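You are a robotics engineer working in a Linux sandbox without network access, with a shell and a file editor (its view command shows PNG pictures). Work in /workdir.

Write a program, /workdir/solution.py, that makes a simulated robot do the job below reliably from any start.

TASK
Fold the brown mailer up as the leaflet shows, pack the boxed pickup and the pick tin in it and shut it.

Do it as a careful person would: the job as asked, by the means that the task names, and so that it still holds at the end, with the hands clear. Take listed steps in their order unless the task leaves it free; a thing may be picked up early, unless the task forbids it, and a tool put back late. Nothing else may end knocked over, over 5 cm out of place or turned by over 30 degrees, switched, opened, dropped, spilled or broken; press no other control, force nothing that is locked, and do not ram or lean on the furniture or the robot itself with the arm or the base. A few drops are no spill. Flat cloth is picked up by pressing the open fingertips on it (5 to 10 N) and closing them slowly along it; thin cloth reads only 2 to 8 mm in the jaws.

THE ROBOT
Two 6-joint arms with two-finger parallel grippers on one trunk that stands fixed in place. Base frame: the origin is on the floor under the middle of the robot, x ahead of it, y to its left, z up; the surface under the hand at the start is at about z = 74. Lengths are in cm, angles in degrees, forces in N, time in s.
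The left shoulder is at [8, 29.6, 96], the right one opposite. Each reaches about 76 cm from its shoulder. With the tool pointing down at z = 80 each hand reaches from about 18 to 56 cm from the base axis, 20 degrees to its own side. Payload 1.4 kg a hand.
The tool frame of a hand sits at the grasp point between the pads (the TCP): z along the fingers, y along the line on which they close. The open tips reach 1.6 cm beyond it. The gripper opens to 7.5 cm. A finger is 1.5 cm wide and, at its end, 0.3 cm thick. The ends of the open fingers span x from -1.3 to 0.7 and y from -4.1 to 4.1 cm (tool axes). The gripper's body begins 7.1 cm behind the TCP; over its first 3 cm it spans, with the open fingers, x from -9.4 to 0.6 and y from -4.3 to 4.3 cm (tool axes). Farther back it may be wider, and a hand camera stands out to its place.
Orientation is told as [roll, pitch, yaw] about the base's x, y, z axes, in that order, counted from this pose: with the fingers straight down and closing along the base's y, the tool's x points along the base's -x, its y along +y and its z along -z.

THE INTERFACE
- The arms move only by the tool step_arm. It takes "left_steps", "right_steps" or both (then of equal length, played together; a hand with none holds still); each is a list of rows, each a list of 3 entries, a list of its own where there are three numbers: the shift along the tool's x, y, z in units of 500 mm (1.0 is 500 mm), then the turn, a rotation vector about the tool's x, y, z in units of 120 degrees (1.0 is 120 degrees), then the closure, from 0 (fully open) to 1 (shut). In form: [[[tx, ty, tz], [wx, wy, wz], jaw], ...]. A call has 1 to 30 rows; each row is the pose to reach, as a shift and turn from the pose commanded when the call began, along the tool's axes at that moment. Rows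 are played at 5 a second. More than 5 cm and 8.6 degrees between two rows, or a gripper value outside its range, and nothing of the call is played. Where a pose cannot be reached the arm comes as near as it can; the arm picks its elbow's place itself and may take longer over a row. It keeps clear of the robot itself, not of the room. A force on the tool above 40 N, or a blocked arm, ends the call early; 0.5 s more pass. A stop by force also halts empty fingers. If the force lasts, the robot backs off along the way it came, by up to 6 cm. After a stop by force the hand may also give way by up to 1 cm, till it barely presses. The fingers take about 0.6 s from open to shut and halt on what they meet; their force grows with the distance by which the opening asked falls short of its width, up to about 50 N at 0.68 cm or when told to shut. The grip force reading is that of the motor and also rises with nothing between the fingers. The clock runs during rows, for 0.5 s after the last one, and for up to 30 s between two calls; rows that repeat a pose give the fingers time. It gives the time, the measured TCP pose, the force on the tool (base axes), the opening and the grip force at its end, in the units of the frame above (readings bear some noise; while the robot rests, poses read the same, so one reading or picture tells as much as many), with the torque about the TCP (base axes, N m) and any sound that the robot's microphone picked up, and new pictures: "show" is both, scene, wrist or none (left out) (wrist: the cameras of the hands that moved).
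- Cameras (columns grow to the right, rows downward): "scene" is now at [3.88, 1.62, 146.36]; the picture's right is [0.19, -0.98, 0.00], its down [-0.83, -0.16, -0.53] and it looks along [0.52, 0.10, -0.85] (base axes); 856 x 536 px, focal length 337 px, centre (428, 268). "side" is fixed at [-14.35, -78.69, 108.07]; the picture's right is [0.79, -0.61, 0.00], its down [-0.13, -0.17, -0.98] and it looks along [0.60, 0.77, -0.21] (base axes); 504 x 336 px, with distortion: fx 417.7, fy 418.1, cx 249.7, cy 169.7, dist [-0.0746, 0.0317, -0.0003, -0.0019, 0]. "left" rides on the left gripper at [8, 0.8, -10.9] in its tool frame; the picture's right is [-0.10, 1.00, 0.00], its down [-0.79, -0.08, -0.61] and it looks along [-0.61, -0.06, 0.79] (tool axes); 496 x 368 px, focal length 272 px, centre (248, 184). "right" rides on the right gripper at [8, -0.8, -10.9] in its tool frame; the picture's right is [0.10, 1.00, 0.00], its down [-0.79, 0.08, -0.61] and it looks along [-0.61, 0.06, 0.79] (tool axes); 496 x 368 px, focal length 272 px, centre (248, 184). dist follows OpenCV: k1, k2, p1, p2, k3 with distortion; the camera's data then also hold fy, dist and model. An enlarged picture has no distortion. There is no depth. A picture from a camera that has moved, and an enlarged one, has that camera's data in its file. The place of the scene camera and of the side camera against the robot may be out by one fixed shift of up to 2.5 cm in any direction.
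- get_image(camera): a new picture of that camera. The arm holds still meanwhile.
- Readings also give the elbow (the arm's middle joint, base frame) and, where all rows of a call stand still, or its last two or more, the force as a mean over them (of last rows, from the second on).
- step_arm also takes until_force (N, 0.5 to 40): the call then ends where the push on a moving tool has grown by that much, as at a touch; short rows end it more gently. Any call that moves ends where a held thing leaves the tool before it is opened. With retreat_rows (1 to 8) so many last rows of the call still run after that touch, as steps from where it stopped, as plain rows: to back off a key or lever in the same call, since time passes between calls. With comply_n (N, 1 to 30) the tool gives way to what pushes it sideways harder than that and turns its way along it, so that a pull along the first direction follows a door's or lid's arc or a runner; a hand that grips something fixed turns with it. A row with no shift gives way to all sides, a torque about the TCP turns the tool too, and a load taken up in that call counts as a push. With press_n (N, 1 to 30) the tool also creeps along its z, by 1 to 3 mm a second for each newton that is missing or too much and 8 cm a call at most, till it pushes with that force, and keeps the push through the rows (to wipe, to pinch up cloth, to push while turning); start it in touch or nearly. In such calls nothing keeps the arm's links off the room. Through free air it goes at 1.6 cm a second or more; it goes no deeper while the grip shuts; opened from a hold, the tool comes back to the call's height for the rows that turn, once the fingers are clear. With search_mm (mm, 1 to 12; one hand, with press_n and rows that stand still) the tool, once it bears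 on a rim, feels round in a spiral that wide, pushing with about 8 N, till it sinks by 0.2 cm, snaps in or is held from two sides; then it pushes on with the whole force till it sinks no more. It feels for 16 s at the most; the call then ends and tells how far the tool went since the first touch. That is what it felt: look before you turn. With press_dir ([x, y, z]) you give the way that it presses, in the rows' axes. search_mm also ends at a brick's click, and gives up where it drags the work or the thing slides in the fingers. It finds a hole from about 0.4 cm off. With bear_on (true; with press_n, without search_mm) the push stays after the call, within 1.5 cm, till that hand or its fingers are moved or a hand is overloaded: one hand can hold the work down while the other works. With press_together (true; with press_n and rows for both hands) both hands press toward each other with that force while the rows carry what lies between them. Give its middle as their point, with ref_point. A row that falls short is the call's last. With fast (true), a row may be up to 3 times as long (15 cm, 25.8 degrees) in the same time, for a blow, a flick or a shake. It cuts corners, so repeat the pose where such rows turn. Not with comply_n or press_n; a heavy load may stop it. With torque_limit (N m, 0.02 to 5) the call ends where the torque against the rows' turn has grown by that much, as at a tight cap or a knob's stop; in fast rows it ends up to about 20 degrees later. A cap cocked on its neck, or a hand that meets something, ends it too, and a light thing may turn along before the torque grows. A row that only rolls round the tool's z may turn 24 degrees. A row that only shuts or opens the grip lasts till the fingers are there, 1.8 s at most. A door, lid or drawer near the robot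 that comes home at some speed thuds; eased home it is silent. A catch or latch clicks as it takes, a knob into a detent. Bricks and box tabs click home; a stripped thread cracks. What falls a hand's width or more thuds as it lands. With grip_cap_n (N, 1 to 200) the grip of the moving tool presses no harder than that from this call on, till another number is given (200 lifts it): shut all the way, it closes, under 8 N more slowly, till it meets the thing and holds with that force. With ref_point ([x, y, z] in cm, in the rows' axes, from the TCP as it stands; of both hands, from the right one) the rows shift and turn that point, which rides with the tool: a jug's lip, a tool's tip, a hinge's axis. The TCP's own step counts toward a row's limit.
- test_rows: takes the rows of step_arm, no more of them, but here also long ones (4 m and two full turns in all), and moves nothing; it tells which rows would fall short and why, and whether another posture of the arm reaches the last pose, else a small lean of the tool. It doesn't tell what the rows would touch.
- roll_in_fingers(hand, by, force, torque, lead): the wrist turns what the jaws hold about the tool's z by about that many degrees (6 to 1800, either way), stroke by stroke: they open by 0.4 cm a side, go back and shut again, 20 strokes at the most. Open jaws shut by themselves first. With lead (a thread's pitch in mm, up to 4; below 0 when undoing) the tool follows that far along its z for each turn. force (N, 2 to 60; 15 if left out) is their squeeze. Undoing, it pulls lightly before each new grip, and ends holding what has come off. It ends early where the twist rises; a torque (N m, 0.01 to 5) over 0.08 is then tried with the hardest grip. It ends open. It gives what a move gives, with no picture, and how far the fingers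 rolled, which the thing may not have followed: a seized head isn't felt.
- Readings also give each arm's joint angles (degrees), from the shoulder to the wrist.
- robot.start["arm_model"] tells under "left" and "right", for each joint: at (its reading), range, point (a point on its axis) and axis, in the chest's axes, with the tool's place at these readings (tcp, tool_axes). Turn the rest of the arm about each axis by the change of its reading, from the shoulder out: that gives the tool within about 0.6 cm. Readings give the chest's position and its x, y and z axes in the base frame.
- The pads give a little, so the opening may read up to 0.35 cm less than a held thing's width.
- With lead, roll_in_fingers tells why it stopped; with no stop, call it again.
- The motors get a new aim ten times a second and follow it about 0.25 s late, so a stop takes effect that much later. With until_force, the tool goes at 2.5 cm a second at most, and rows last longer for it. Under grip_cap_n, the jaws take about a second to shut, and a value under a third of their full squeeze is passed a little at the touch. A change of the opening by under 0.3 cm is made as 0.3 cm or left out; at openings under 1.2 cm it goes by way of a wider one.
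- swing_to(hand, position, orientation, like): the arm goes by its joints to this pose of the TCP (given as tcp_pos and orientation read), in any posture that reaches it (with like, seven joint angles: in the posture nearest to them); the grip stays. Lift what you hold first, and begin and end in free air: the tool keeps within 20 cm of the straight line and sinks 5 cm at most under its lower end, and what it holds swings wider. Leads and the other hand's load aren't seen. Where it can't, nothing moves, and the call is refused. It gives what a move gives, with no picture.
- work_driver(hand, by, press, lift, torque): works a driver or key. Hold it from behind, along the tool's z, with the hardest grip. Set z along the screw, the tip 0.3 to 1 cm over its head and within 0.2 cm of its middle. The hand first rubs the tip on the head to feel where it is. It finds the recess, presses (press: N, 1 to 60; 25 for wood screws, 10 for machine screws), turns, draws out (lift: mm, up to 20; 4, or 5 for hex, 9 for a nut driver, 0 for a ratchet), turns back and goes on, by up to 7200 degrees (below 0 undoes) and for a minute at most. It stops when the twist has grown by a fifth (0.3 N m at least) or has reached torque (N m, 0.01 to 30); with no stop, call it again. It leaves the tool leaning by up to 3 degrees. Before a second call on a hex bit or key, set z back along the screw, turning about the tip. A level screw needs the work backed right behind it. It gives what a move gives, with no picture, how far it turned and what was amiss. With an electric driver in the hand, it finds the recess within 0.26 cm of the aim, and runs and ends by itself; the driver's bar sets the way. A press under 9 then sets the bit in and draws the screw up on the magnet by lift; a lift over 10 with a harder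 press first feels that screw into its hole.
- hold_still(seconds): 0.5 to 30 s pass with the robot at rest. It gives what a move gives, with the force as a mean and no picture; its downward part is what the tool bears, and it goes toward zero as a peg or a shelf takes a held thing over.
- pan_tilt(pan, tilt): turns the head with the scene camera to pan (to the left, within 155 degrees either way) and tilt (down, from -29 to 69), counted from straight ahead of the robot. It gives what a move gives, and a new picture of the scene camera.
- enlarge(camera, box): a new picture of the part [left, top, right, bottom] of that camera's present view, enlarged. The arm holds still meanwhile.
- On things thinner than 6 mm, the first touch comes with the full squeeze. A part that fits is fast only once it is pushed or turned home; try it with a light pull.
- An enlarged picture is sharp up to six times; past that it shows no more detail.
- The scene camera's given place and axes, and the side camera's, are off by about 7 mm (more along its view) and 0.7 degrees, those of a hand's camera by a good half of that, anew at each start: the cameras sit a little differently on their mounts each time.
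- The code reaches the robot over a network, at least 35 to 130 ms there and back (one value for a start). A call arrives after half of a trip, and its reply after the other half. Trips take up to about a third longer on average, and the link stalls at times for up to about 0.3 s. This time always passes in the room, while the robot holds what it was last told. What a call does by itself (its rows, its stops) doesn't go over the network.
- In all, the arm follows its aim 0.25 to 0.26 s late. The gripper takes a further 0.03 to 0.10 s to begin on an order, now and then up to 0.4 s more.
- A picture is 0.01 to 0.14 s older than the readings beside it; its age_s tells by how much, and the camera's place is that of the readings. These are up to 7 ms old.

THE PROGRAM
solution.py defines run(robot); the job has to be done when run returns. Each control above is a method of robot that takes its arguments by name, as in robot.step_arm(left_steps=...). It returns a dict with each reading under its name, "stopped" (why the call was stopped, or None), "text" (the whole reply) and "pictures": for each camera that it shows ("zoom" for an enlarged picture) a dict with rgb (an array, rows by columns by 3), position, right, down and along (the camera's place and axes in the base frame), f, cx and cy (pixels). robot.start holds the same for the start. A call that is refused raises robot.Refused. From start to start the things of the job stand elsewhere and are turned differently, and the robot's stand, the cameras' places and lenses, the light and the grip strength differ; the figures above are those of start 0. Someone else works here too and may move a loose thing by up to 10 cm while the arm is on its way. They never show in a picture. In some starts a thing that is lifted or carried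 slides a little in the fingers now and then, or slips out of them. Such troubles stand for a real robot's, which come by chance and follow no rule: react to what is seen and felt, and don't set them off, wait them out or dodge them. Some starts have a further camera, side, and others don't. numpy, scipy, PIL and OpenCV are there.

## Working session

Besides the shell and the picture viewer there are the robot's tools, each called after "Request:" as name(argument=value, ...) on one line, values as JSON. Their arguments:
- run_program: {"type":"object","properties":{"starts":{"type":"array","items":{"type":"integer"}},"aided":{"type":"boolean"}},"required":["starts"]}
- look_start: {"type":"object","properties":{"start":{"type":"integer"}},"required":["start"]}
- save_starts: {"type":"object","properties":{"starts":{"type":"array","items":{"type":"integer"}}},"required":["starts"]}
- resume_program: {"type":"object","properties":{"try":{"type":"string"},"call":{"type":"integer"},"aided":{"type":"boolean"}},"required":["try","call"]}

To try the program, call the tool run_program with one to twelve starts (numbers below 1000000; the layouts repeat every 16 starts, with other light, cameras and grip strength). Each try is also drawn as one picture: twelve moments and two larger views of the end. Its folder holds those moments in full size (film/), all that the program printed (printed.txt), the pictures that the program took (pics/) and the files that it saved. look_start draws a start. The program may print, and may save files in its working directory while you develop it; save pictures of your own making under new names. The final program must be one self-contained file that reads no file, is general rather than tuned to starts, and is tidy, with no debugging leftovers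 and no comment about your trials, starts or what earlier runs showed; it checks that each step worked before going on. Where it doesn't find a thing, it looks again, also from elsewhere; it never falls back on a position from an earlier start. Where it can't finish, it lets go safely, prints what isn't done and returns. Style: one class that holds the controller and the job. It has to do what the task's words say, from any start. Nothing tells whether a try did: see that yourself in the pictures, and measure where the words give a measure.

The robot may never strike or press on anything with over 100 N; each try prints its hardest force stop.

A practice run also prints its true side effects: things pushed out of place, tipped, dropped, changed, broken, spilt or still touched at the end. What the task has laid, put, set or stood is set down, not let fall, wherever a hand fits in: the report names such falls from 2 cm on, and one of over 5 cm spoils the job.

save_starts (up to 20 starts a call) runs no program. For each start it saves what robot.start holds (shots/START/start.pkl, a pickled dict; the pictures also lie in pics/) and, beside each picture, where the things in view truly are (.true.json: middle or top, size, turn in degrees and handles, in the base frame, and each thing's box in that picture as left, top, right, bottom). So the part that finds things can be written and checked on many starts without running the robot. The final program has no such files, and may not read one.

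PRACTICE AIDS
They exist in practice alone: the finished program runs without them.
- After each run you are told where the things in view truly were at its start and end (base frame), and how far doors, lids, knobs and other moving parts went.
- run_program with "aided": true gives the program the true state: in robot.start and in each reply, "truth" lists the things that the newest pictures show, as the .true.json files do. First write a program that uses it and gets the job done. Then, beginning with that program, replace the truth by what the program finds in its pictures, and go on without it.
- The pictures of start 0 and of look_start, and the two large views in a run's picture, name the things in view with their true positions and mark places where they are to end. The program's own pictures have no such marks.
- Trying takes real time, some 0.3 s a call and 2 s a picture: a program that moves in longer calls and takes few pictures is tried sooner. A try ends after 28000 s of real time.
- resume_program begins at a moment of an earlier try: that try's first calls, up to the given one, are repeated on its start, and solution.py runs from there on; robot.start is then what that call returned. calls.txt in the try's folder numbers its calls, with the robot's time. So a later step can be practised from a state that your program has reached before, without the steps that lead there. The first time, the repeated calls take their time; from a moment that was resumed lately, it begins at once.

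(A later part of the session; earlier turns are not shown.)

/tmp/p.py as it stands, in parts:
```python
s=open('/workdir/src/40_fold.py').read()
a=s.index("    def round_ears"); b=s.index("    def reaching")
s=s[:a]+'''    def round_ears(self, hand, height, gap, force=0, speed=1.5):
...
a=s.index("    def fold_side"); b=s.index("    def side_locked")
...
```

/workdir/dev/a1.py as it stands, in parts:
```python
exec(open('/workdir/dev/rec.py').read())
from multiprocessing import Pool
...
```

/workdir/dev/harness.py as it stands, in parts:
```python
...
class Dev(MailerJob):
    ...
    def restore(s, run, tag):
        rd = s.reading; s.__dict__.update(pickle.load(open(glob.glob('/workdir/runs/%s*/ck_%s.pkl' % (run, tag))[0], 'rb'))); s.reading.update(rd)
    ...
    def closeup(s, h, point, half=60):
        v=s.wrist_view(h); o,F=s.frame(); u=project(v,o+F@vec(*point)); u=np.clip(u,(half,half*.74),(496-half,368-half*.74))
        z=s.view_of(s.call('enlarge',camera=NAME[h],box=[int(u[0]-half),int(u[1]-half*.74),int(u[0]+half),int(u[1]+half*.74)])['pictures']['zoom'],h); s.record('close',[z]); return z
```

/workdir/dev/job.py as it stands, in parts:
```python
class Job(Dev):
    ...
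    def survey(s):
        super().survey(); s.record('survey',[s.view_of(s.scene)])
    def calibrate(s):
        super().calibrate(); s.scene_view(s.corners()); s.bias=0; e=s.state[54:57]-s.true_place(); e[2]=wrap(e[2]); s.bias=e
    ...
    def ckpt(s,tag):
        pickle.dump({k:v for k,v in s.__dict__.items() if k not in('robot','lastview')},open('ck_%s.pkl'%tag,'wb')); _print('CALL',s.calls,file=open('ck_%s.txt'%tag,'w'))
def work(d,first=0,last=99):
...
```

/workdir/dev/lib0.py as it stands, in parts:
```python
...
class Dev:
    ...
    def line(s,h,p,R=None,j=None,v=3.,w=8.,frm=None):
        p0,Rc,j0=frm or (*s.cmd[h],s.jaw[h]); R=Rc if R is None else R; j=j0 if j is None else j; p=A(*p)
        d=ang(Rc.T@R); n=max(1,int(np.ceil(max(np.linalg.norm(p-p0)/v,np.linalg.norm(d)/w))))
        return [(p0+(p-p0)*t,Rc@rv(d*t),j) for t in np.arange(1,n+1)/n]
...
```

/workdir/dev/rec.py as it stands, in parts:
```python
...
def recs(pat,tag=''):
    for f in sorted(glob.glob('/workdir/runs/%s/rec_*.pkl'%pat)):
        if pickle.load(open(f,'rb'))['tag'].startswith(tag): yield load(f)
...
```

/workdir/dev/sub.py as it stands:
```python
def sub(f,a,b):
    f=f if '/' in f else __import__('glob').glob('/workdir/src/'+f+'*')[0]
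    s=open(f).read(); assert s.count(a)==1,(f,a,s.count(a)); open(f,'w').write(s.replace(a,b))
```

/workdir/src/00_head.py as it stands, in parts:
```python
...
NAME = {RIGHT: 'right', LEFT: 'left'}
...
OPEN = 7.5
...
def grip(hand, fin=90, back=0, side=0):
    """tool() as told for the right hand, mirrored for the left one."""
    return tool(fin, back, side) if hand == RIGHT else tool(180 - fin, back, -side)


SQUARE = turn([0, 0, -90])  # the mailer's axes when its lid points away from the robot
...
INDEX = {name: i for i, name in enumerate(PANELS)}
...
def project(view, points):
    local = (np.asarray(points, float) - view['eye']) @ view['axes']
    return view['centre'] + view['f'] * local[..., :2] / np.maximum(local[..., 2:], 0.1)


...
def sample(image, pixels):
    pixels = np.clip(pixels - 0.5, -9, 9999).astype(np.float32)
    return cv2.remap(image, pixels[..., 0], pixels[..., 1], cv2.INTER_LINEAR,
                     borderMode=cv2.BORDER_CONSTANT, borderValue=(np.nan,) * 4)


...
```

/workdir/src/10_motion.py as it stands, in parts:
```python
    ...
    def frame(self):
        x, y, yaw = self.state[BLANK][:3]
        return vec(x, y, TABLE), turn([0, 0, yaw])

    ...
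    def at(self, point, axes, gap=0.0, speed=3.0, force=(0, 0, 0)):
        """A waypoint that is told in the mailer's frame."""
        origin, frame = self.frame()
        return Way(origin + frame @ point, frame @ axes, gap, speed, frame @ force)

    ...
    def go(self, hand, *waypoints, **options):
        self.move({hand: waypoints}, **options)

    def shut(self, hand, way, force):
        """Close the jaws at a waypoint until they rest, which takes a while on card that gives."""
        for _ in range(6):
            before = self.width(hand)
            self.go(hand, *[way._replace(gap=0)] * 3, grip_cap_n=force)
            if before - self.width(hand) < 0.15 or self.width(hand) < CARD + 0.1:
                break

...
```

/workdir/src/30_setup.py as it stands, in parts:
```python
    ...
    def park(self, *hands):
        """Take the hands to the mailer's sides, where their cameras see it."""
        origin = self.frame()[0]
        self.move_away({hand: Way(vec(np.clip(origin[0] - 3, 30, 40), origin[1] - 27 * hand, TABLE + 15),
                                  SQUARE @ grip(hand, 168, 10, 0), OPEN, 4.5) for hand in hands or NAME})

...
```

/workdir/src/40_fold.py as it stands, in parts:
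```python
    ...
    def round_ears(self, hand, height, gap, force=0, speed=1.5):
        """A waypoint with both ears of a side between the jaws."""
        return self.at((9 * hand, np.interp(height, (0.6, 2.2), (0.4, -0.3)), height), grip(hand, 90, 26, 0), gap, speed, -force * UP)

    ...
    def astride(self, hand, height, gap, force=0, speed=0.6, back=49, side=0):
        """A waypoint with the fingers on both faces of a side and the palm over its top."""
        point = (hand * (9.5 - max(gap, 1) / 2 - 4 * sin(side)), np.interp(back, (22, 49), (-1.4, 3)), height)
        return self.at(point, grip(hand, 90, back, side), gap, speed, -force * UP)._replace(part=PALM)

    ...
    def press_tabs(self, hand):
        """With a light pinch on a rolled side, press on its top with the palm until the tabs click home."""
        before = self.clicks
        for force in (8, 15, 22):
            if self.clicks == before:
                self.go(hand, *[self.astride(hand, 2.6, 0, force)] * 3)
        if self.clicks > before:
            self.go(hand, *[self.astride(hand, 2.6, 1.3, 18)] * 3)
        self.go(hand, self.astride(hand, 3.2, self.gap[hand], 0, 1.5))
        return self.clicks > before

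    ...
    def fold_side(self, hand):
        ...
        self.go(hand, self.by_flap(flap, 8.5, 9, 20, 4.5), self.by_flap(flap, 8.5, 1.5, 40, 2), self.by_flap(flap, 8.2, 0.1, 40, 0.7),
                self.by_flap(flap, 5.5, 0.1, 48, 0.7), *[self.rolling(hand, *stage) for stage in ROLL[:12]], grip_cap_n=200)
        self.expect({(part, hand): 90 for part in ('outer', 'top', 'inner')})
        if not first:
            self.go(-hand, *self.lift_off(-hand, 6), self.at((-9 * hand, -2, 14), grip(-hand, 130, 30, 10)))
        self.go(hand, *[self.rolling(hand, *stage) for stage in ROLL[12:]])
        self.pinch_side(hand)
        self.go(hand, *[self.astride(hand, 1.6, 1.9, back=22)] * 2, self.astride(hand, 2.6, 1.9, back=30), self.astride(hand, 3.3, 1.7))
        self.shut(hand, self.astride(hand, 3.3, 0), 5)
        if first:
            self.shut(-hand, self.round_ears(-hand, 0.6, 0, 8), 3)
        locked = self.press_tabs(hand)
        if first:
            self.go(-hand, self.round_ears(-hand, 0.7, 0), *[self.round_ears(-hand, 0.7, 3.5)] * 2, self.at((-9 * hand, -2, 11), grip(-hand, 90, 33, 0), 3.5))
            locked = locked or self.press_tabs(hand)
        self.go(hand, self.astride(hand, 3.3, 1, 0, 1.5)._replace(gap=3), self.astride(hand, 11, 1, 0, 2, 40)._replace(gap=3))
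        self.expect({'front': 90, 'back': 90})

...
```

```bash
cd /workdir; ls dev; cat dev/mk dev/harness.py dev/job.py dev/r.py dev/l dev/sub.py dev/mont.py dev/full.py
```

```text
a1.py
calfit.py
calfit2.py
e1.py
e10.py
e11.py
e12.py
e13.py
e14.py
e15.py
e16.py
e17.py
e18.py
e19.py
e2.py
e20.py
e21.py
e22.py
e23.py
e24.py
e25.py
e26.py
e27.py
e28.py
e29.py
e3.py
e30.py
e31.py
e32.py
e33.py
e34.py
e35.py
e36.py
e37.py
e4.py
e5.py
e6.py
e7.py
e8.py
e9.py
fake.py
flatfit.py
full.py
g1.py
g10.py
g2.py
g3.py
g4.py
g5.py
g6.py
g7.py
g8.py
g9.py
geo.py
harness.py
job.py
k1.py
l
lib0.py
mk
mont.py
r.py
rec.py
recs.py
s1.py
s2.py
sub.py
t1.py
tail.py
tips.py
top.py
tops.py
util.py
#!/bin/bash
cd /workdir; cat src/[0-8]*.py dev/harness.py dev/job.py dev/$1.py dev/tail.py > solution.py; python3 -m py_compile solution.py


import pickle, glob, time
np.set_printoptions(precision=2, suppress=True, linewidth=170)
_log = open('log.txt', 'w'); _print = print
def print(*a): _print(*a, file=_log, flush=True)
TRUE = {'front': 'front wall', 'back': 'back wall', 'lid': 'lid', 'tuck': 'tuck flap'}
for _s in NAME:
    for _k, _v in (('front ear', 'front ear'), ('back ear', 'back ear'), ('wing', 'lid wing'), ('outer', 'outer wall'), ('top', 'wall top'), ('inner', 'inner wall')):
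        TRUE[_k, _s] = NAME[_s] + ' ' + _v
def short(n): return n if isinstance(n, str) else 'RL'[n[1] < 0] + ''.join(w[0] for w in n[0].split())
class Abort(Exception): pass
class Dev(MailerJob):
    def __init__(s, robot):
        s.T = {}; s.calls = 0; s.nrec = 0; s.fresh = set()
        if 'scene' not in (robot.start.get('pictures') or {}):
            robot.start['pictures'] = {'scene': None}
        super().__init__(robot); s.take(robot.start)
    def take(s, r):
        for t in r.get('truth') or []: s.T[t['name']] = t; s.fresh.add(t['name'])
    def call(s, control, **k):
        r = super().call(control, **k); s.calls += 1; s.take(r)
        if r.get('stopped'): print('STOP', s.calls, r['stopped'][:90])
        if r.get('sound') or 'click' in r['text'] or 'thud' in r['text']: print('SOUND', s.calls, r.get('sound') or [l for l in r['text'].split('\n') if 'click' in l or 'thud' in l])
        if 'short' in r['text'] and control == 'step_arm': print('SHORT', s.calls, '|'.join(l[:12] + l[l.find('('):][:130] for l in r['text'].split('\n') if 'short' in l))
        if getattr(s, 'strict', 1) and (r.get('stopped') and 'held thing' not in r['stopped'] or ('short' in r['text'] and control == 'step_arm')):
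            s.strict = 0; s.peek('abort', NAME); raise Abort
        return r
    def rows_to(s, hand, w):
        rows = super().rows_to(hand, w); sl = [joints_of(hand, p, a) for p, a, g in rows]; q, m = min(sl, key=lambda x: x[1])
        if m < 0: print('IK', s.calls, NAME[hand], 'slack %.0f' % m, q.round())
        return rows
    def ckpt(s, tag):
        print('CKPT', tag, 'call', s.calls, 't=%.0f' % s.reading['clock'])
        pickle.dump({k: v for k, v in s.__dict__.items() if k != 'robot'}, open('ck_%s.pkl' % tag, 'wb'))
    def restore(s, run, tag):
        rd = s.reading; s.__dict__.update(pickle.load(open(glob.glob('/workdir/runs/%s*/ck_%s.pkl' % (run, tag))[0], 'rb'))); s.reading.update(rd)
    def true_angles(s): return {n: s.T['brown mailer ' + v]['now'] for n, v in TRUE.items() if 'brown mailer ' + v in s.T}
    def tell(s, tag=''):
        m = s.T['brown mailer']
        print('%-10s t=%.0f' % (tag, s.reading['clock']), m['centre'], m['yaw'], m['tilt'],
              ' '.join('%s%s=%.0f' % (short(n), '' if 'brown mailer ' + TRUE[n] in s.fresh else '?', a) for n, a in s.true_angles().items() if abs(a) > .7))
    def peek(s, tag='', hands=()):
        s.fresh = set(); v = s.scene_view(s.frame()[0] + vec([-14, -24, 0], [26, 24, 0], [0, 0, 18])); s.tell(tag)
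        for h in hands: s.hand(h)
        return v
    def hand(s, h, tag=''):
        p, R = s.tip(h); rp, rR = s.read_pose(h); cp, cR = s.command[h]; F = s.frame()[1]
        print('   ', tag, NAME[h], 'tip', p, 'lag', (rp + rR @ TIP - cp - cR @ TIP) @ F, 'rot', (turn_of(rR @ cR.T) @ F).round(1), 'F', (vec(*s.reading[NAME[h] + '_wrist_force']) @ F).round(1), 'w', s.width(h))
    def record(s, tag, views):
        s.nrec += 1
        pickle.dump(dict(tag=tag, state=s.state.copy(), doubt=s.doubt.copy(), T=dict(s.T), angles=s.true_angles(),
                         views=[dict(v, logs=None, rgb=cv2.imencode('.png', v['rgb'])[1]) for v in views]), open('rec_%02d.pkl' % s.nrec, 'wb'))
    def sync(s, tag='', refit=True):
        s.fresh = set(); views = [s.scene_view(s.corners())] + [s.wrist_view(h) for h in NAME]
        for n, a in s.true_angles().items(): s.state[56 + INDEX[n]] = a
        s.record(tag, views); m = s.T['brown mailer']
        if refit:
            s.state[54:57] = s.true_place(); s.loosen(np.arange(54, 57), [.5, .5, 1.5]); s.loosen(np.arange(57, len(s.state)), np.full(17, .5)[:len(s.state) - 57])
            print('    fit', ['%.2f' % s.fit(v) for v in views])
        s.tell(tag)
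    def true_place(s):
        m = s.T['brown mailer']; return vec(*m['centre'][:2], m['yaw']) + getattr(s, 'bias', 0)
    def note_bias(s):
        s.bias = 0; s.bias = s.state[54:57] - s.true_place(); print('bias', s.bias)
    def fit_place(s):
        v = s.scene_view(s.corners())
        for n, a in s.true_angles().items(): s.state[56 + INDEX[n]] = a
        if s.T['brown mailer']['tilt'] < 2: s.state[54:57] = s.true_place()
        s.loosen(np.arange(54, 57), [.5, .5, 1.5]); return s.fit(v)
    def trace(s, hand, path, names, every=1):
        F = s.frame()[1]
        for i in range(0, len(path), every):
            s.go(hand, *path[i:i + every]); s.scene_view(s.corners()); rp, rR = s.read_pose(hand); cp, cR = s.command[hand]; a = s.true_angles()
            print('    %2d' % i, 'tip', s.tip(hand)[0].round(1), 'lag', ((rp + rR @ TIP - cp - cR @ TIP) @ F).round(1), 'F', (vec(*s.reading[NAME[hand] + '_wrist_force']) @ F).round(),
                  ' '.join('%s=%.0f' % (short(n), a.get(n, -999)) for n in names), s.T['brown mailer']['centre'][:2], s.T['brown mailer']['yaw'], s.T['brown mailer']['tilt'])
    def shove(s, h, name, goal):
        t=s.T[name]; c=vec(*t['centre']); fin=wrap(t['yaw']-(45 if h==RIGHT else -45)); fin=(fin+90)%180-90+(45 if h==RIGHT else -45); A=tool(fin); c[2]=TABLE+.8; g=vec(*goal,TABLE+.9)
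        s.go(h,Way(c+10*UP,A,OPEN,4.5),Way(c,A,OPEN,2)); s.go(h,*[Way(c,A,0)]*3,grip_cap_n=15); print('w',s.width(h))
        s.go(h,Way(c+1.5*UP,A,0,1),Way(g+1.5*UP,A,0,3),Way(g,A,0,.7)); s.go(h,Way(g,A,OPEN),Way(g,A,OPEN),Way(g+10*UP,A,OPEN),grip_cap_n=200); s.park(h)
    def closeup(s, h, point, half=60):
        v=s.wrist_view(h); o,F=s.frame(); u=project(v,o+F@vec(*point)); u=np.clip(u,(half,half*.74),(496-half,368-half*.74))
        z=s.view_of(s.call('enlarge',camera=NAME[h],box=[int(u[0]-half),int(u[1]-half*.74),int(u[0]+half),int(u[1]+half*.74)])['pictures']['zoom'],h); s.record('close',[z]); return z

class Job(Dev):
    strict=0; inject=True; stage=''; last={}; bias=0; give_up=2
    def call(s, control, **k):
        r=MailerJob.call(s,control,**k); s.calls+=1; s.take(r)
        if r.get('stopped'): print('  STOP',s.calls,s.where(),r['stopped'][:70])
        h=re.findall('heard:(.*)',r['text'])
        if h: print('  heard',s.calls,s.where(),h[0][:40])
        if 'out of reach' in r['text'] and control=='step_arm': print('  SHORT',s.calls,s.where(),'|'.join(l[:12]+l[l.find('('):][:100] for l in r['text'].split('\n') if 'short' in l))
        return r
    watch=(); watching=()
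    def move(s,paths,**k):
        try: super().move(paths,**k)
        finally:
            w=s.where(2)
            if s.watch and w.split(':')[0] in s.watching:
                s.fresh=set(); s.scene_view(s.frame()[0]+vec([-12,-22,0],[22,22,0],[0,0,16])); a=s.true_angles(); m=s.T['brown mailer']; F=s.frame()[1]; h=list(paths)[0]
                o=s.true_place()-s.state[54:57]
                print('  ',s.calls,w,'RL'[h<0],s.tip(h)[0].round(1),'F',(vec(*s.reading[NAME[h]+'_wrist_force'])@F).round(),'w',s.width(h),' '.join(('%s=%.1f' if n in('front','back') else '%s=%.0f')%(short(n),a[n]) for n in [n if n in a else (n,s.side) for n in s.watch]),
                      'off %.1f %.1f %.0f'%(*(vec(*o[:2],0)@F)[:2],wrap(o[2])) if max(abs(o[0]),abs(o[1]),abs(wrap(o[2]))/4)>.25 else '','tilt %.0f'%m['tilt'] if m['tilt']>1.5 else '')
    def where(s,*_):
        import traceback
        f=[x for x in traceback.extract_stack() if x.name not in('where','call','move','go','shut','wait','rows_to','<dictcomp>','move_away')][-1]; return '%s:%d'%(f.name,f.lineno)
    def err(s):
        if 'brown mailer' not in s.T: return ''
        e=s.state[54:57]-s.true_place(); e[2]=wrap(e[2]); return 'err %.1f %.1f %.1f'%tuple(e)
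    def survey(s):
        super().survey(); s.record('survey',[s.view_of(s.scene)])
    def calibrate(s):
        super().calibrate(); s.scene_view(s.corners()); s.bias=0; e=s.state[54:57]-s.true_place(); e[2]=wrap(e[2]); s.bias=e
    def plan(s):
        r=super().plan(); print('plan',r[0],r[1][:2],r[2][:2]); return r
    def find_item(s,h,v,*a):
        r=super().find_item(h,v,*a); t=s.T.get(ITEM[h].name)
        if v['hand'] or r is None:
            s.record('item%d'%h,[v]); b=s.bias+np.zeros(3)
            if r is None or t is None or np.abs(r[:2]-t['centre'][:2]-b[:2]).max()>.6: print('  item',h,None if r is None or t is None else vec(*r[:2]-t['centre'][:2]-b[:2],(r[2]-t['yaw']+90)%180-90 if h<0 else 0).round(1),'%.2f'%np.abs(getattr(s,'dbg',9)).mean())
        return r
    def slide_blank(s,*a):
        s.dbg2=[]; super().slide_blank(*a); s.dbg2[-1].__abs__().max()>3 and print('  miss',s.dbg2[-1])
    def withdraw(s):
        import sys; print('  upset',sys.exc_info()[1],'w',s.width(1),s.width(-1)); super().withdraw()
    def set_down(s,h,w):
        wd=s.width(h); super().set_down(h,w)
    def glance(s):
        try: super().glance()
        except Upset: print('  MOVED',s.calls,s.where(),s.err()); raise
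        e=s.state[54:57]-s.true_place()
        if s.T['brown mailer']['tilt']<2 and (np.abs(e[:2]).max()>.45 or abs(wrap(e[2]))>1.5): print('  glance',s.calls,s.err())
    def mailer_view(s):
        s.lastview=super().mailer_view(); return s.lastview
    def raised(s,h,p,a):
        s.fresh=set(); r=super().raised(h,p,a); print('  pried',short(p),'%.0f/%.0f'%(r,s.true_angles()[p])); return r
    def refresh(s,panels=TRUE):
        for n in panels:
            if 'brown mailer '+TRUE[n] not in s.fresh and n not in('front','back'): s.scene_view(s.outlines(s.state[BLANK])[INDEX[n]].mean(0)[None])
    def record(s,tag,views):
        super().record(tag,views); f='rec_%02d.pkl'%s.nrec; r=pickle.load(open(f,'rb')); r['fresh']=[n for n in TRUE if 'brown mailer '+TRUE[n] in s.fresh]; r['bias']=s.bias; r['panels']=getattr(s,'panels',()); pickle.dump(r,open(f,'wb'))
    def find_angles(s,views,panels):
        s.refresh(panels); s.panels=set(panels); s.record(('look ' if len(views)>2 else 'raised ')+s.stage,views); super().find_angles(views,panels)
    def look(s):
        s.fresh=set(); super().look(); A=s.true_angles(); m=s.T['brown mailer']; e=s.err(); out=[]
        for n,a in A.items():
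            b=s.angle(n); fresh='brown mailer '+TRUE[n] in s.fresh; off=fresh and abs(a-b)>3.5
            if off or abs(b-s.last.get(n,0))>3.5: out.append('%s=%.0f%s'%(short(n),b,'/%.0f!'%a if off else '')); s.last={**s.last,n:b}
        if s.stage[:3]!='set': print('%s %d'%(s.stage,s.calls),'(%.1f %.1f %.0f)'%(*m['centre'][:2],m['yaw']),e if max(abs(float(x))*w for x,w in zip(e.split()[1:],(1,1,.3)))>.35 else '','' if min(s.shares)>.3 else 'fit %s'%vec(*s.shares).round(1),'TILT' if m['tilt']>3 else '',*out)
    def achieve(s,trouble,done,step,*a,tries=4):
        s.side=a[0]; s.stage=step.__name__+('RL'[a[0]<0] if isinstance(a[0],int) else '')
        super().achieve(trouble,done,step,*a,tries=tries if tries>4 else min(tries,s.give_up))
    def ckpt(s,tag):
        pickle.dump({k:v for k,v in s.__dict__.items() if k not in('robot','lastview')},open('ck_%s.pkl'%tag,'wb')); _print('CALL',s.calls,file=open('ck_%s.txt'%tag,'w'))
def work(d,first=0,last=99):
    try:
        if not first: d.prepare()
        for i,stage in enumerate(d.stages(),1):
            if first<=i<=last: d.ckpt(str(i)); d.achieve(*stage)
        print('END',d.calls,[d.T[i.name]['centre'] for i in ITEM.values()])
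    except (Unfinished,Upset) as t:
        print('NOT DONE',t); d.withdraw()
def run(robot):
    d=Job(robot); d.restore('073_start13','sq'); d.give_up=1
    d.state[56+INDEX['front']]=78; d.state[56+INDEX['back']]=81
    d.watch=['outer','top','inner','front','back','lid','wing']; d.watching=('fold_side','hold_walls','pinch_side','press_tabs')
    work(d,6,6); d.watching=('pinch_side','press_tabs'); d.clicks and work(d,7)
#!/bin/bash
cd /workdir; d=$(ls -d runs/* | sort -t/ -k2 -n | tail -${1:-1}); for x in $d; do echo "== $x"; cat $x/log.txt $x/printed.txt 2>/dev/null | cut -c1-220; done
def sub(f,a,b):
    f=f if '/' in f else __import__('glob').glob('/workdir/src/'+f+'*')[0]
    s=open(f).read(); assert s.count(a)==1,(f,a,s.count(a)); open(f,'w').write(s.replace(a,b))
import sys,glob
from PIL import Image,ImageDraw
# mont.py run pattern [first last] cols width
run=sorted(glob.glob(f'/workdir/runs/*{sys.argv[1]}*'))[-1] if sys.argv[1]!='L' else sorted(glob.glob('/workdir/runs/*'),key=lambda s:int(s.split('/')[-1].split('_')[0]))[-1]
fs=sorted(f for f in glob.glob(f'{run}/pics/*.png') if any(k in f.split('/')[-1] for k in sys.argv[2].split(',')))
sl=sys.argv[3] if len(sys.argv)>3 else ':'
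fs=eval(f'fs[{sl}]') if ':' in sl else [fs[int(i)] for i in sl.split(',')]
cols=int(sys.argv[4]) if len(sys.argv)>4 else 3; w=int(sys.argv[5]) if len(sys.argv)>5 else 520
ims=[Image.open(f) for f in fs]; h=max(int(w*i.height/i.width) for i in ims)
W=Image.new('RGB',(cols*w,h*((len(fs)+cols-1)//cols)))
for i,(f,im) in enumerate(zip(fs,ims)):
    im=im.convert('RGB').resize((w,int(w*im.height/im.width)),Image.LANCZOS); ImageDraw.Draw(im).text((3,3),f.split('/')[-1][:-4],fill=(0,255,0)); W.paste(im,((i%cols)*w,(i//cols)*h))
W.save('/tmp/a.png'); print(run,len(fs))
def run(robot): work(Job(robot))
```

```bash
cd /workdir; dev/l 1; ls runs | tail -14; ls runs/084_start13 | head -30; ls runs/084_start13/pics | wc -l
```

```text
== runs/084_start13
   210 fold_side:1160 R [24.6 -0.1  9.3] F [-0.  1.  2.] w 0.0 Ro=0 Rt=0 Ri=-0 front=78.2 back=80.0 lid=3 Rw=13  
  pried Ri 14/14
   220 hold_walls:1042 R [ 9.1 -2.9 11.3] F [ 0.  1. -0.] w 3.52 Ro=0 Rt=-0 Ri=14 front=78.3 back=79.9 lid=3 Rw=13  
   225 hold_walls:1044 L [-9.1 -0.4  2.3] F [-0.  1.  2.] w 4.03 Ro=0 Rt=-0 Ri=14 front=78.3 back=92.4 lid=-1 Rw=13  
   227 hold_walls:1045 L [-9.  -0.4  2.2] F [-2. -2. -0.] w 0.29 Ro=1 Rt=-0 Ri=14 front=78.2 back=92.4 lid=-1 Rw=13  
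   229 hold_walls:1046 L [-9.1  0.1  0.4] F [-2. -2. 12.] w 0.29 Ro=1 Rt=-0 Ri=14 front=88.3 back=92.4 lid=-1 Rw=13 off -0.1 0.2 -2 
   231 hold_walls:1047 L [-9.1  0.1  0.4] F [-1. -0. 13.] w 0.26 Ro=1 Rt=-0 Ri=14 front=88.3 back=92.4 lid=-1 Rw=13 off -0.1 0.2 -2 
   233 hold_walls:1048 R [ 9.2  3.2 11.5] F [ 0. -1. -0.] w 3.55 Ro=1 Rt=-0 Ri=14 front=88.3 back=92.4 lid=-2 Rw=13 off -0.1 0.2 -2 
   237 fold_side:1168 R [ 8.1 -1.2  5. ] F [ 0. -1.  1.] w 6.53 Ro=89 Rt=22 Ri=93 front=88.3 back=91.1 lid=-2 Rw=-2 off -0.1 0.8 2 
   239 fold_side:1173 R [ 7.9 -1.1  4.2] F [ 1. -1.  3.] w 3.58 Ro=88 Rt=19 Ri=122 front=88.3 back=91.2 lid=-2 Rw=-2 off -0.1 0.8 2 
  STOP 240 pinch_side:1064 stopped in row 9 (right hand): the held thing left the tool; the comma
   242 pinch_side:1064 R [ 8.7 -1.1  1.5] F [0. 0. 2.] w 2.3 Ro=90 Rt=45 Ri=126 front=88.3 back=91.2 lid=-2 Rw=-2 off -0.2 0.8 2 
   244 pinch_side:1066 R [ 8.8 -1.2  1.5] F [ 1. -1. -2.] w 1.34 Ro=90 Rt=51 Ri=124 front=88.3 back=91.2 lid=-2 Rw=-2 off -0.2 0.7 1 
   246 pinch_side:1068 R [ 8.9 -1.3  1.5] F [-1.  1. -0.] w 0.86 Ro=90 Rt=57 Ri=122 front=88.3 back=91.2 lid=-2 Rw=-2 off -0.2 0.7 1 
   248 pinch_side:1068 R [ 8.9 -1.3  1.5] F [-2.  1.  1.] w 0.86 Ro=90 Rt=58 Ri=121 front=88.3 back=91.2 lid=-2 Rw=-2 off -0.1 0.7 1 
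   250 fold_side:1175 R [8.5 2.5 3. ] F [ 0. -0.  1.] w 1.6 Ro=90 Rt=46 Ri=124 front=88.4 back=91.2 lid=-2 Rw=-3 off -0.2 0.8 2 
   252 fold_side:1176 R [8.8 2.6 3. ] F [-2. -1.  0.] w 1.25 Ro=90 Rt=50 Ri=124 front=88.4 back=91.2 lid=-2 Rw=-3 off -0.2 0.8 2 
   254 fold_side:1176 R [8.9 2.6 3. ] F [ 1. -3.  0.] w 1.02 Ro=90 Rt=55 Ri=123 front=88.4 back=91.2 lid=-2 Rw=-3 off -0.2 0.8 2 
   256 fold_side:1176 R [8.9 2.6 3. ] F [ 0. -3. -1.] w 0.96 Ro=90 Rt=57 Ri=121 front=88.4 back=91.2 lid=-2 Rw=-3 off -0.2 0.8 2 
   258 fold_side:1178 L [-9.   0.3  0.4] F [-0. -1. 10.] w 0.29 Ro=90 Rt=58 Ri=121 front=88.4 back=91.2 lid=-2 Rw=-3 off -0.2 0.8 2 
   260 press_tabs:1075 R [9.  2.6 2.5] F [ 2. -3. 11.] w 0.93 Ro=90 Rt=60 Ri=119 front=88.4 back=91.2 lid=-2 Rw=-3 off -0.2 0.8 2 
   262 press_tabs:1075 R [8.9 2.5 2.3] F [ 2. -2. 24.] w 0.86 Ro=90 Rt=66 Ri=114 front=88.3 back=91.2 lid=-2 Rw=-2 off -0.2 0.8 2 
   264 press_tabs:1075 R [9.2 2.2 1.9] F [ 1. -2. 27.] w 0.86 Ro=90 Rt=66 Ri=114 front=88.3 back=91.1 lid=-2 Rw=-2 off -0.2 0.8 2 
   266 press_tabs:1078 R [8.9 2.7 2.9] F [-2. -0. -0.] w 0.86 Ro=90 Rt=65 Ri=115 front=88.3 back=91.1 lid=-2 Rw=-2 off -0.1 0.8 2 
   268 fold_side:1181 L [-8.9 -2.3 10.8] F [-1. -0. -4.] w 3.49 Ro=90 Rt=66 Ri=114 front=88.3 back=91.1 lid=1 Rw=-2 off -0.0 0.9 1 
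   270 press_tabs:1075 R [9.1 2.6 2.5] F [ 2. -5. 12.] w 0.86 Ro=90 Rt=66 Ri=114 front=88.2 back=91.1 lid=1 Rw=-2 off -0.1 1.0 1 
   272 press_tabs:1075 R [9.1 2.5 2.3] F [ 2. -3. 18.] w 0.86 Ro=90 Rt=66 Ri=114 front=88.2 back=91.1 lid=1 Rw=-2 off -0.1 1.0 1 
   274 press_tabs:1075 R [9.3 2.4 1.9] F [ 2. -8. 27.] w 0.86 Ro=90 Rt=66 Ri=114 front=88.2 back=91.1 lid=1 Rw=-2 off -0.1 1.0 1 
   276 press_tabs:1078 R [9.  2.7 3. ] F [ 0. -0.  0.] w 0.86 Ro=90 Rt=66 Ri=114 front=88.1 back=91.0 lid=1 Rw=-2 off 0.0 1.0 1 
   278 fold_side:1183 R [ 9.2  1.5 10.8] F [-3.  2. -1.] w 2.85 Ro=88 Rt=46 Ri=103 front=83.4 back=83.4 lid=1 Rw=-2 off 1.9 -0.2 0 tilt 13
fold_sideR 282 (38.7 -0.4 -88)    front=78 back=79 Rfe=92/87! Rw=-2 Ro=53 Rt=31/36! Ri=77/71!
NOT DONE the right side is not locked
  upset the right side is not locked w 7.49 7.49
071_start13
072_start13
073_start13
074_start13
075_start13
076_start13
077_start13
078_start13
079_start13
080_start13
081_start13
082_start13
083_start13
084_start13
calls.txt
ck_6.pkl
ck_6.txt
film
film.png
log.txt
pics
printed.txt
rec_14.pkl
rec_15.pkl
solution.py
68
```

```bash
cd /workdir; cat > dev/r.py <<'E'
def run(robot):
    d=Job(robot); d.survey(); d.calibrate()
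    for h in NAME:
        d.go(h,d.at((9*h,-1,5),grip(h,90,-20,0) if 0 else d.frame()[1].T@SQUARE@grip(h,90,0,0),OPEN,4))
        d.closeup(h,(9*h,0,0.3),110)
        d.go(h,d.at((22*h,-1,5),d.frame()[1].T@SQUARE@grip(h,90,0,0),OPEN,4))
        d.closeup(h,(23.5*h,0,0.3),110)
        d.park(h)
E
dev/mk r; cat dev/tail.py; cat dev/rec.py | head -40
```

```text
_run=run
def run(robot):
    try: _run(robot)
    except Abort: pass
import glob,pickle,json,time,sys
exec(''.join(open(f).read() for f in sorted(glob.glob('/workdir/src/[0-8]*.py'))))
np.set_printoptions(precision=1,suppress=True,linewidth=170)
def short(n): return n if isinstance(n, str) else 'RL'[n[1] < 0] + ''.join(w[0] for w in n[0].split())
def load(f):
    r=pickle.load(open(f,'rb')); d=MailerJob.__new__(MailerJob); d.state=r['state'].copy(); d.doubt=r['doubt'].copy(); r['file']=f
    for v in r['views']:
        v['rgb']=cv2.imdecode(v['rgb'],1); v['logs']=np.log(cv2.GaussianBlur(v['rgb'].astype(np.float32)+6,(0,0),.7))
    return d,r
def recs(pat,tag=''):
    for f in sorted(glob.glob('/workdir/runs/%s/rec_*.pkl'%pat)):
        if pickle.load(open(f,'rb'))['tag'].startswith(tag): yield load(f)
def sheet(ims,cols=4,w=400):
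    ims=[cv2.resize(i,(w,int(w*i.shape[0]/i.shape[1])),interpolation=cv2.INTER_AREA) for i in ims]; h=max(i.shape[0] for i in ims)
    ims=[np.pad(i,((0,h-i.shape[0]),(0,0),(0,0))) for i in ims]
    while len(ims)%cols: ims.append(ims[0]*0)
    cv2.imwrite('/tmp/a.png',np.vstack([np.hstack(ims[i:i+cols]) for i in range(0,len(ims),cols)])[...,::-1])
def draw(d,v,blank=None,color=(0,255,0),im=None):
    im=v['rgb'].copy() if im is None else im
    for o in d.outlines(d.state[BLANK] if blank is None else blank): cv2.polylines(im,[np.clip(project(v,o),-3e3,3e3).astype(np.int32)],True,color)
    return im
```

Request:
run_program(starts=[13], aided=true)

```text
start 13: the program ran to its end; ended at 38 s after 39 calls; force stops 0; side effects: none; picture: runs/085_start13/film.png
truly, at the start (base frame, cm): brown mailer middle [35.2, -3.3, 74.1], turned -79.0 degrees; boxed pickup middle [46.8, 24.4, 75.3], turned -12.0 degrees; brown mailer inside top [35.6, -3.2, 74.3], turned -79.0 degrees; pick tin middle [36.5, -35.6, 74.8], turned 139.0 degrees; brown mailer left outer wall middle [32.9, 9.3, 74.1], turned to -0.0 degrees (shut 90.0, open 0.0); brown mailer left wall top middle [32.2, 13.0, 74.1], turned to 0.0 degrees (shut 90.0, open 0.0); brown mailer left front ear middle [24.3, 6.4, 74.1], turned to -0.0 degrees (shut 90.0, open 0.0); brown mailer left inner wall middle [31.5, 16.6, 74.1], turned to 0.0 degrees (shut 90.0, open 0.0); brown mailer left back ear middle [41.9, 9.6, 74.1], turned to 0.0 degrees (shut 90.0, open 0.0); brown mailer front wall middle [26.3, -5.0, 74.1], turned to 0.0 degrees (shut 90.0, open 0.0); brown mailer back wall middle [44.2, -1.6, 74.1], turned to -0.0 degrees (shut 90.0, open 0.0); brown mailer right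 wall top middle [38.3, -19.6, 74.1], turned to 0.0 degrees (shut 90.0, open 0.0); brown mailer right inner wall middle [38.9, -23.3, 74.1], turned to 0.0 degrees (shut 90.0, open 0.0); brown mailer right front ear middle [28.5, -16.3, 74.1], turned to -0.0 degrees (shut 90.0, open 0.0); brown mailer right outer wall middle [37.6, -15.9, 74.1], turned to -0.0 degrees (shut 90.0, open 0.0); brown mailer left lid wing middle [51.0, 10.6, 74.1], turned to 0.0 degrees (shut 90.0, open 0.0)
truly, at the end (base frame, cm): brown mailer middle [35.2, -3.3, 74.1], turned -79.0 degrees; boxed pickup middle [46.8, 24.4, 75.3], turned -12.0 degrees; brown mailer inside top [35.6, -3.2, 74.3], turned -79.0 degrees; pick tin middle [36.5, -35.6, 74.8], turned 139.0 degrees; brown mailer left inner wall middle [31.5, 16.6, 74.1], turned to 0.0 degrees (shut 90.0, open 0.0); brown mailer right inner wall middle [38.9, -23.3, 74.1], turned to 0.0 degrees (shut 90.0, open 0.0); brown mailer left wall top middle [32.2, 13.0, 74.1], turned to 0.0 degrees (shut 90.0, open 0.0); brown mailer right wall top middle [38.3, -19.6, 74.1], turned to 0.0 degrees (shut 90.0, open 0.0); brown mailer right front ear middle [28.5, -16.3, 74.1], turned to -0.0 degrees (shut 90.0, open 0.0); brown mailer left outer wall middle [32.9, 9.3, 74.1], turned to -0.0 degrees (shut 90.0, open 0.0); brown mailer right outer wall middle [37.6, -15.9, 74.1], turned to -0.0 degrees (shut 90.0, open 0.0); brown mailer left back ear middle [41.9, 9.6, 74.1], turned to 0.0 degrees (shut 90.0, open 0.0); brown mailer left front ear middle [24.3, 6.4, 74.1], turned to -0.0 degrees (shut 90.0, open 0.0); brown mailer right back ear middle [46.1, -13.0, 74.1], turned to 0.0 degrees (shut 90.0, open 0.0); brown mailer left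 lid wing middle [51.0, 10.6, 74.1], turned to 0.0 degrees (shut 90.0, open 0.0); brown mailer front wall middle [26.3, -5.0, 74.1], turned to 0.0 degrees (shut 90.0, open 0.0)
truly, parts that move: brown mailer left outer wall turns from 90 (shut) to 0 (open) degrees: -0 at the start, -0 to -0 on the way, -0 at the end; brown mailer left wall top turns from 90 (shut) to 0 (open) degrees: 0 at the start, 0 to 0 on the way, 0 at the end; brown mailer left front ear turns from 90 (shut) to 0 (open) degrees: -0 at the start, -0 to -0 on the way, -0 at the end; brown mailer left inner wall turns from 90 (shut) to 0 (open) degrees: 0 at the start, 0 to 0 on the way, 0 at the end; brown mailer left back ear turns from 90 (shut) to 0 (open) degrees: 0 at the start, 0 to 0 on the way, 0 at the end; brown mailer front wall turns from 90 (shut) to 0 (open) degrees: 0 at the start, 0 to 0 on the way, 0 at the end; brown mailer back wall turns from 90 (shut) to 0 (open) degrees: -0 at the start, -0 to -0 on the way, -0 at the end; brown mailer right wall top turns from 90 (shut) to 0 (open) degrees: 0 at the start, 0 to 0 on the way, 0 at the end
```

```bash
cd /workdir; cat > /tmp/s.py <<'E'
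exec(open('/workdir/dev/rec.py').read())
ims=[]
for d,r in recs('085*','close'):
    v=r['views'][0]; o,F=d.frame(); h=v['hand']
    # rectify onto card top
    k=len(ims)%2; cx=(9 if k==0 else 23.3)*h
    X,Y=np.meshgrid(np.arange(cx-2,cx+2,.015),np.arange(6.5,-6.5,-.015))
    P=o+np.stack([X,Y,0*X+.3],-1)@F.T
    im=np.nan_to_num(sample(v['rgb'].astype(np.float32),project(v,P))).astype(np.uint8).copy()
    for x in np.arange(np.ceil((cx-2)*2)/2,cx+2,.5):
        u=int((x-cx+2)/.015); cv2.line(im,(u,0),(u,14),(0,255,0)); 
        if x==int(x): cv2.putText(im,'%d'%x,(u-8,30),0,.45,(0,255,0))
    for y in range(-6,7): u=int((6.5-y)/.015); cv2.line(im,(0,u),(10,u),(0,255,0)); cv2.putText(im,'%d'%y,(12,u+4),0,.4,(0,255,0))
    ims.append(im)
cv2.imwrite('/tmp/a.png',np.hstack(ims)[...,::-1])
E
python3 /tmp/s.py
```

```text
(no output)
```

View /tmp/a.png

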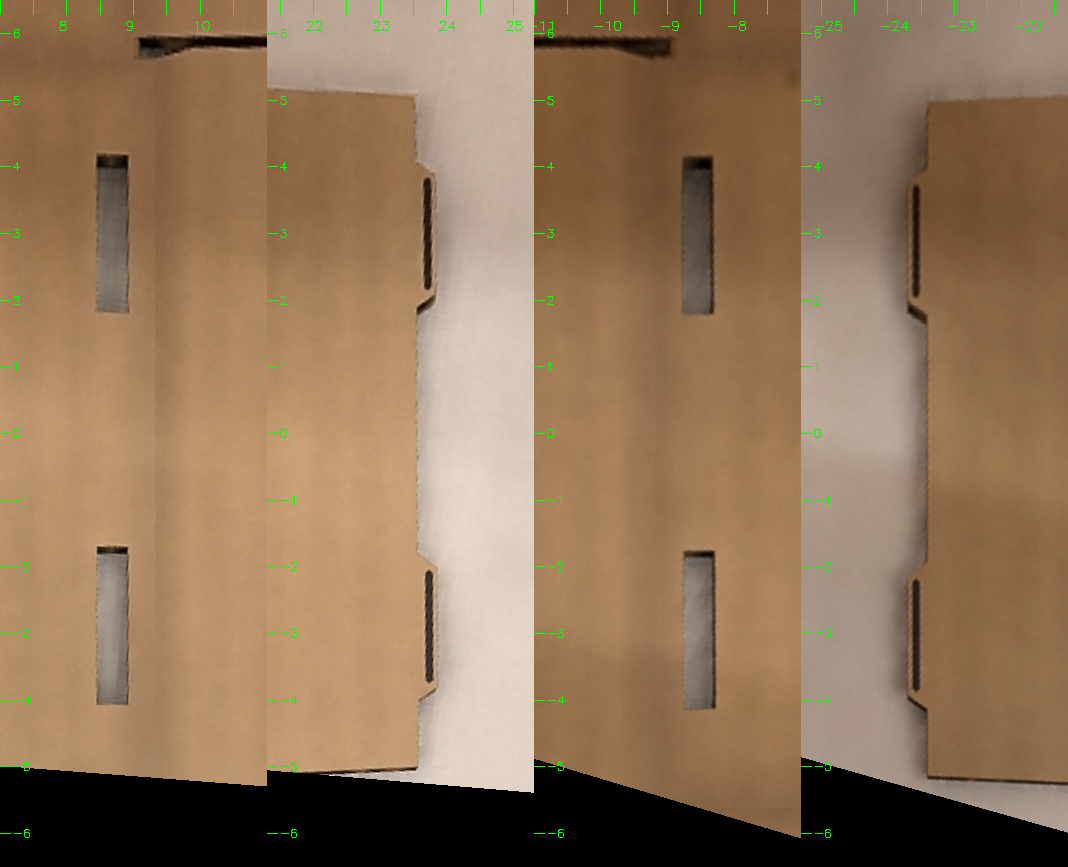

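```bash
cd /workdir
python3 - <<'E'
exec(open('dev/sub.py').read())
sub('dev/job.py',"""'tilt %.0f'%m['tilt'] if m['tilt']>1.5 else '')
""","""'tilt %.0f'%m['tilt'] if m['tilt']>1.5 else '')
                s.ckpt('c%d'%s.calls,0)
""")
sub('dev/job.py',"def ckpt(s,tag):","def ckpt(s,tag,txt=1):")
sub('dev/job.py',"; _print('CALL',s.calls","; txt and _print('CALL',s.calls")
sub('40',"""        for force in (8, 15, 22):
            if self.clicks == before:
                self.go(hand, *[self.astride(hand, 2.6, 0, force)] * 3)
""","""        self.go(hand, *[self.astride(hand, 2.6, 1.7, 12)] * 3)
        for _ in range(4):
            if self.clicks == before:
                self.go(hand, *[self.astride(hand, 2.6, 0, 12)] * 3, grip_cap_n=15)
""")
sub('40',"""        self.shut(hand, self.astride(hand, 3.3, 0), 5)
        if first:
            self.shut(-hand, self.round_ears(-hand, 0.6, 0, 8), 3)
        locked""","""        locked""")
sub('40',"""            locked = locked or self.press_tabs(hand)
""","")
E
cat > dev/r.py <<'E'
def run(robot):
    d=Job(robot); d.restore('073_start13','sq'); d.give_up=1
    d.state[56+INDEX['front']]=78; d.state[56+INDEX['back']]=81
    d.watch=['outer','top','inner','front','back']; d.watching=('fold_side','pinch_side','press_tabs')
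    work(d,6,6)
E
dev/mk r
```

```text
(no output)
```

Request:
resume_program(try="084_start13", call=206, aided=true)

```text
start 13: the program ran to its end; ended at 503 s after 61 calls; force stops 0; side effects: none; picture: runs/086_start13/film.png
truly, at the start (base frame, cm): brown mailer middle [35.2, -3.3, 74.1], turned -79.0 degrees; boxed pickup middle [46.8, 24.4, 75.3], turned -12.0 degrees; brown mailer inside top [35.6, -3.2, 74.3], turned -79.0 degrees; pick tin middle [36.5, -35.6, 74.8], turned 139.0 degrees; brown mailer left outer wall middle [32.9, 9.3, 74.1], turned to -0.0 degrees (shut 90.0, open 0.0); brown mailer left wall top middle [32.2, 13.0, 74.1], turned to 0.0 degrees (shut 90.0, open 0.0); brown mailer left front ear middle [24.3, 6.4, 74.1], turned to -0.0 degrees (shut 90.0, open 0.0); brown mailer left inner wall middle [31.5, 16.6, 74.1], turned to 0.0 degrees (shut 90.0, open 0.0); brown mailer left back ear middle [41.9, 9.6, 74.1], turned to 0.0 degrees (shut 90.0, open 0.0); brown mailer front wall middle [26.3, -5.0, 74.1], turned to 0.0 degrees (shut 90.0, open 0.0); brown mailer back wall middle [44.2, -1.6, 74.1], turned to -0.0 degrees (shut 90.0, open 0.0); brown mailer right wall top middle [38.3, -19.6, 74.1], turned to 0.0 degrees (shut 90.0, open 0.0); brown mailer right inner wall middle [38.9, -23.3, 74.1], turned to 0.0 degrees (shut 90.0, open 0.0); brown mailer right front ear middle [28.5, -16.3, 74.1], turned to -0.0 degrees (shut 90.0, open 0.0); brown mailer right outer wall middle [37.6, -15.9, 74.1], turned to -0.0 degrees (shut 90.0, open 0.0); brown mailer left lid wing middle [51.0, 10.6, 74.1], turned to 0.0 degrees (shut 90.0, open 0.0)
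truly, at the end (base frame, cm): brown mailer middle [34.4, -0.8, 79.4], turned -101.0 degrees; boxed pickup middle [41.4, 42.5, 75.3], turned 20.0 degrees; brown mailer inside top [34.7, -0.9, 79.1], turned -101.0 degrees; pick tin middle [41.5, -40.0, 74.8], turned 129.0 degrees; brown mailer right wall top middle [37.0, -15.3, 81.5], turned to 34.7 degrees (shut 90.0, open 0.0); brown mailer left inner wall middle [38.6, 19.1, 79.5], turned to 0.9 degrees (shut 90.0, open 0.0); brown mailer right inner wall middle [39.1, -12.6, 82.2], turned to 71.5 degrees (shut 90.0, open 0.0); brown mailer right front ear middle [34.7, -10.1, 84.3], turned to 87.2 degrees (shut 90.0, open 0.0); brown mailer left wall top middle [37.7, 15.5, 79.5], turned to 1.0 degrees (shut 90.0, open 0.0); brown mailer right outer wall middle [34.7, -12.6, 80.4], turned to 50.6 degrees (shut 90.0, open 0.0); brown mailer left front ear middle [38.2, 8.1, 84.4], turned to 79.5 degrees (shut 90.0, open 0.0); brown mailer left outer wall middle [36.9, 11.7, 79.4], turned to 0.7 degrees (shut 90.0, open 0.0); brown mailer right back ear middle [38.0, -10.9, 76.7], turned to 83.7 degrees (shut 90.0, open 0.0); brown mailer front wall middle [35.2, -1.0, 86.5], turned to 79.3 degrees (shut 90.0, open 0.0); brown mailer right lid wing middle [46.6, -14.2, 74.2], turned to 0.3 degrees (shut 90.0, open 0.0); brown mailer left back ear middle [41.6, 7.2, 76.7], turned to 84.4 degrees (shut 90.0, open 0.0)
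truly, parts that move: brown mailer left outer wall turns from 90 (shut) to 0 (open) degrees: -0 at the start, -0 to 2.4 on the way, 0.7 at the end; brown mailer left wall top turns from 90 (shut) to 0 (open) degrees: 0 at the start, 0 to 1 on the way, 1 at the end; brown mailer left front ear turns from 90 (shut) to 0 (open) degrees: -0 at the start, -0 to 90.6 on the way, 79.5 at the end; brown mailer left inner wall turns from 90 (shut) to 0 (open) degrees: 0 at the start, 0 to 0.9 on the way, 0.9 at the end; brown mailer left back ear turns from 90 (shut) to 0 (open) degrees: 0 at the start, 0 to 89.9 on the way, 84.4 at the end; brown mailer front wall turns from 90 (shut) to 0 (open) degrees: 0 at the start, 0 to 92.4 on the way, 79.3 at the end; brown mailer back wall turns from 90 (shut) to 0 (open) degrees: -0 at the start, -0 to 92.4 on the way, 67.8 at the end; brown mailer right wall top turns from 90 (shut) to 0 (open) degrees: 0 at the start, -0.2 to 68.3 on the way, 34.7 at the end
```

```bash
cd /workdir; dev/l 1
```

```text
== runs/086_start13
   210 fold_side:1161 R [24.6 -0.1  9.3] F [-0.  1.  1.] w 0.0 Ro=0 Rt=0 Ri=-0 front=78.2 back=80.0  
  pried Ri 15/14
   231 fold_side:1169 R [ 8.  -1.3  4.9] F [ 1. -2.  2.] w 6.5 Ro=88 Rt=65 Ri=47 front=79.4 back=91.2 off -0.1 0.6 2 
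   233 fold_side:1174 R [ 7.9 -1.1  4.3] F [ 3. -2.  3.] w 3.65 Ro=88 Rt=68 Ri=71 front=79.4 back=91.2 off -0.1 0.6 2 
  STOP 234 pinch_side:1064 stopped in row 9 (right hand): the held thing left the tool; the comma
   236 pinch_side:1064 R [ 8.7 -1.1  1.4] F [ 1. -3.  3.] w 2.34 Ro=90 Rt=60 Ri=111 front=80.0 back=91.3 off -0.2 0.6 2 
   238 pinch_side:1066 R [ 8.8 -1.2  1.5] F [-0. -1.  0.] w 1.31 Ro=90 Rt=59 Ri=116 front=80.2 back=91.3 off -0.2 0.5 2 
   240 pinch_side:1068 R [ 9.  -1.2  1.5] F [-2.  1. -0.] w 0.86 Ro=90 Rt=59 Ri=120 front=80.3 back=91.3 off -0.2 0.5 1 
   242 pinch_side:1068 R [ 9.  -1.2  1.5] F [-1.  1.  0.] w 0.86 Ro=90 Rt=59 Ri=120 front=80.4 back=91.3 off -0.2 0.5 1 
   244 fold_side:1176 R [8.6 2.5 3. ] F [-1.  0. -0.] w 1.66 Ro=90 Rt=52 Ri=118 front=80.4 back=91.3 off -0.2 0.7 2 
   246 press_tabs:1073 R [8.8 2.4 2.4] F [ 3. -9. 22.] w 1.7 Ro=90 Rt=57 Ri=115 front=80.4 back=91.3 off -0.2 0.7 2 
   248 press_tabs:1076 R [9.1 2.4 2.4] F [  3. -10.  23.] w 0.86 Ro=90 Rt=60 Ri=120 front=80.6 back=91.3 off -0.2 0.7 2 
   250 press_tabs:1076 R [9.1 2.4 2.4] F [  3. -10.  21.] w 0.86 Ro=90 Rt=60 Ri=120 front=80.7 back=91.3 off -0.2 0.7 2 
   252 press_tabs:1076 R [9.1 2.4 2.4] F [  4. -10.  22.] w 0.86 Ro=90 Rt=60 Ri=120 front=80.7 back=91.3 off -0.2 0.7 2 
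   254 press_tabs:1076 R [9.1 2.4 2.4] F [  3. -11.  23.] w 0.86 Ro=90 Rt=60 Ri=120 front=80.8 back=91.3 off -0.2 0.7 2 
   256 press_tabs:1079 R [8.9 2.6 2.8] F [-2. -1. -5.] w 0.86 Ro=90 Rt=59 Ri=120 front=80.8 back=91.3 off -0.2 0.7 2 
   258 fold_side:1179 L [-8.9 -2.1 10.8] F [ 0.  0. -2.] w 3.52 Ro=90 Rt=60 Ri=120 front=80.9 back=91.2 off 0.0 0.9 2 
   260 fold_side:1180 R [ 9.3  1.6 10.8] F [ 1. -1. -1.] w 2.98 Ro=89 Rt=49 Ri=103 front=80.8 back=80.8 off 1.7 -0.9 0 tilt 25
fold_sideR 265 (34.4 -0.8 -101) err 4.0 -0.8 -7.9 fit [0. 0. 0.] TILT front=104/79! back=93/68! Rfe=92/87! Rw=-4/0! Ro=92/51! Rt=18/35! Ri=13/72! Lfe=93/80!
NOT DONE the right side is not locked
  upset the right side is not locked w 7.49 7.49
```

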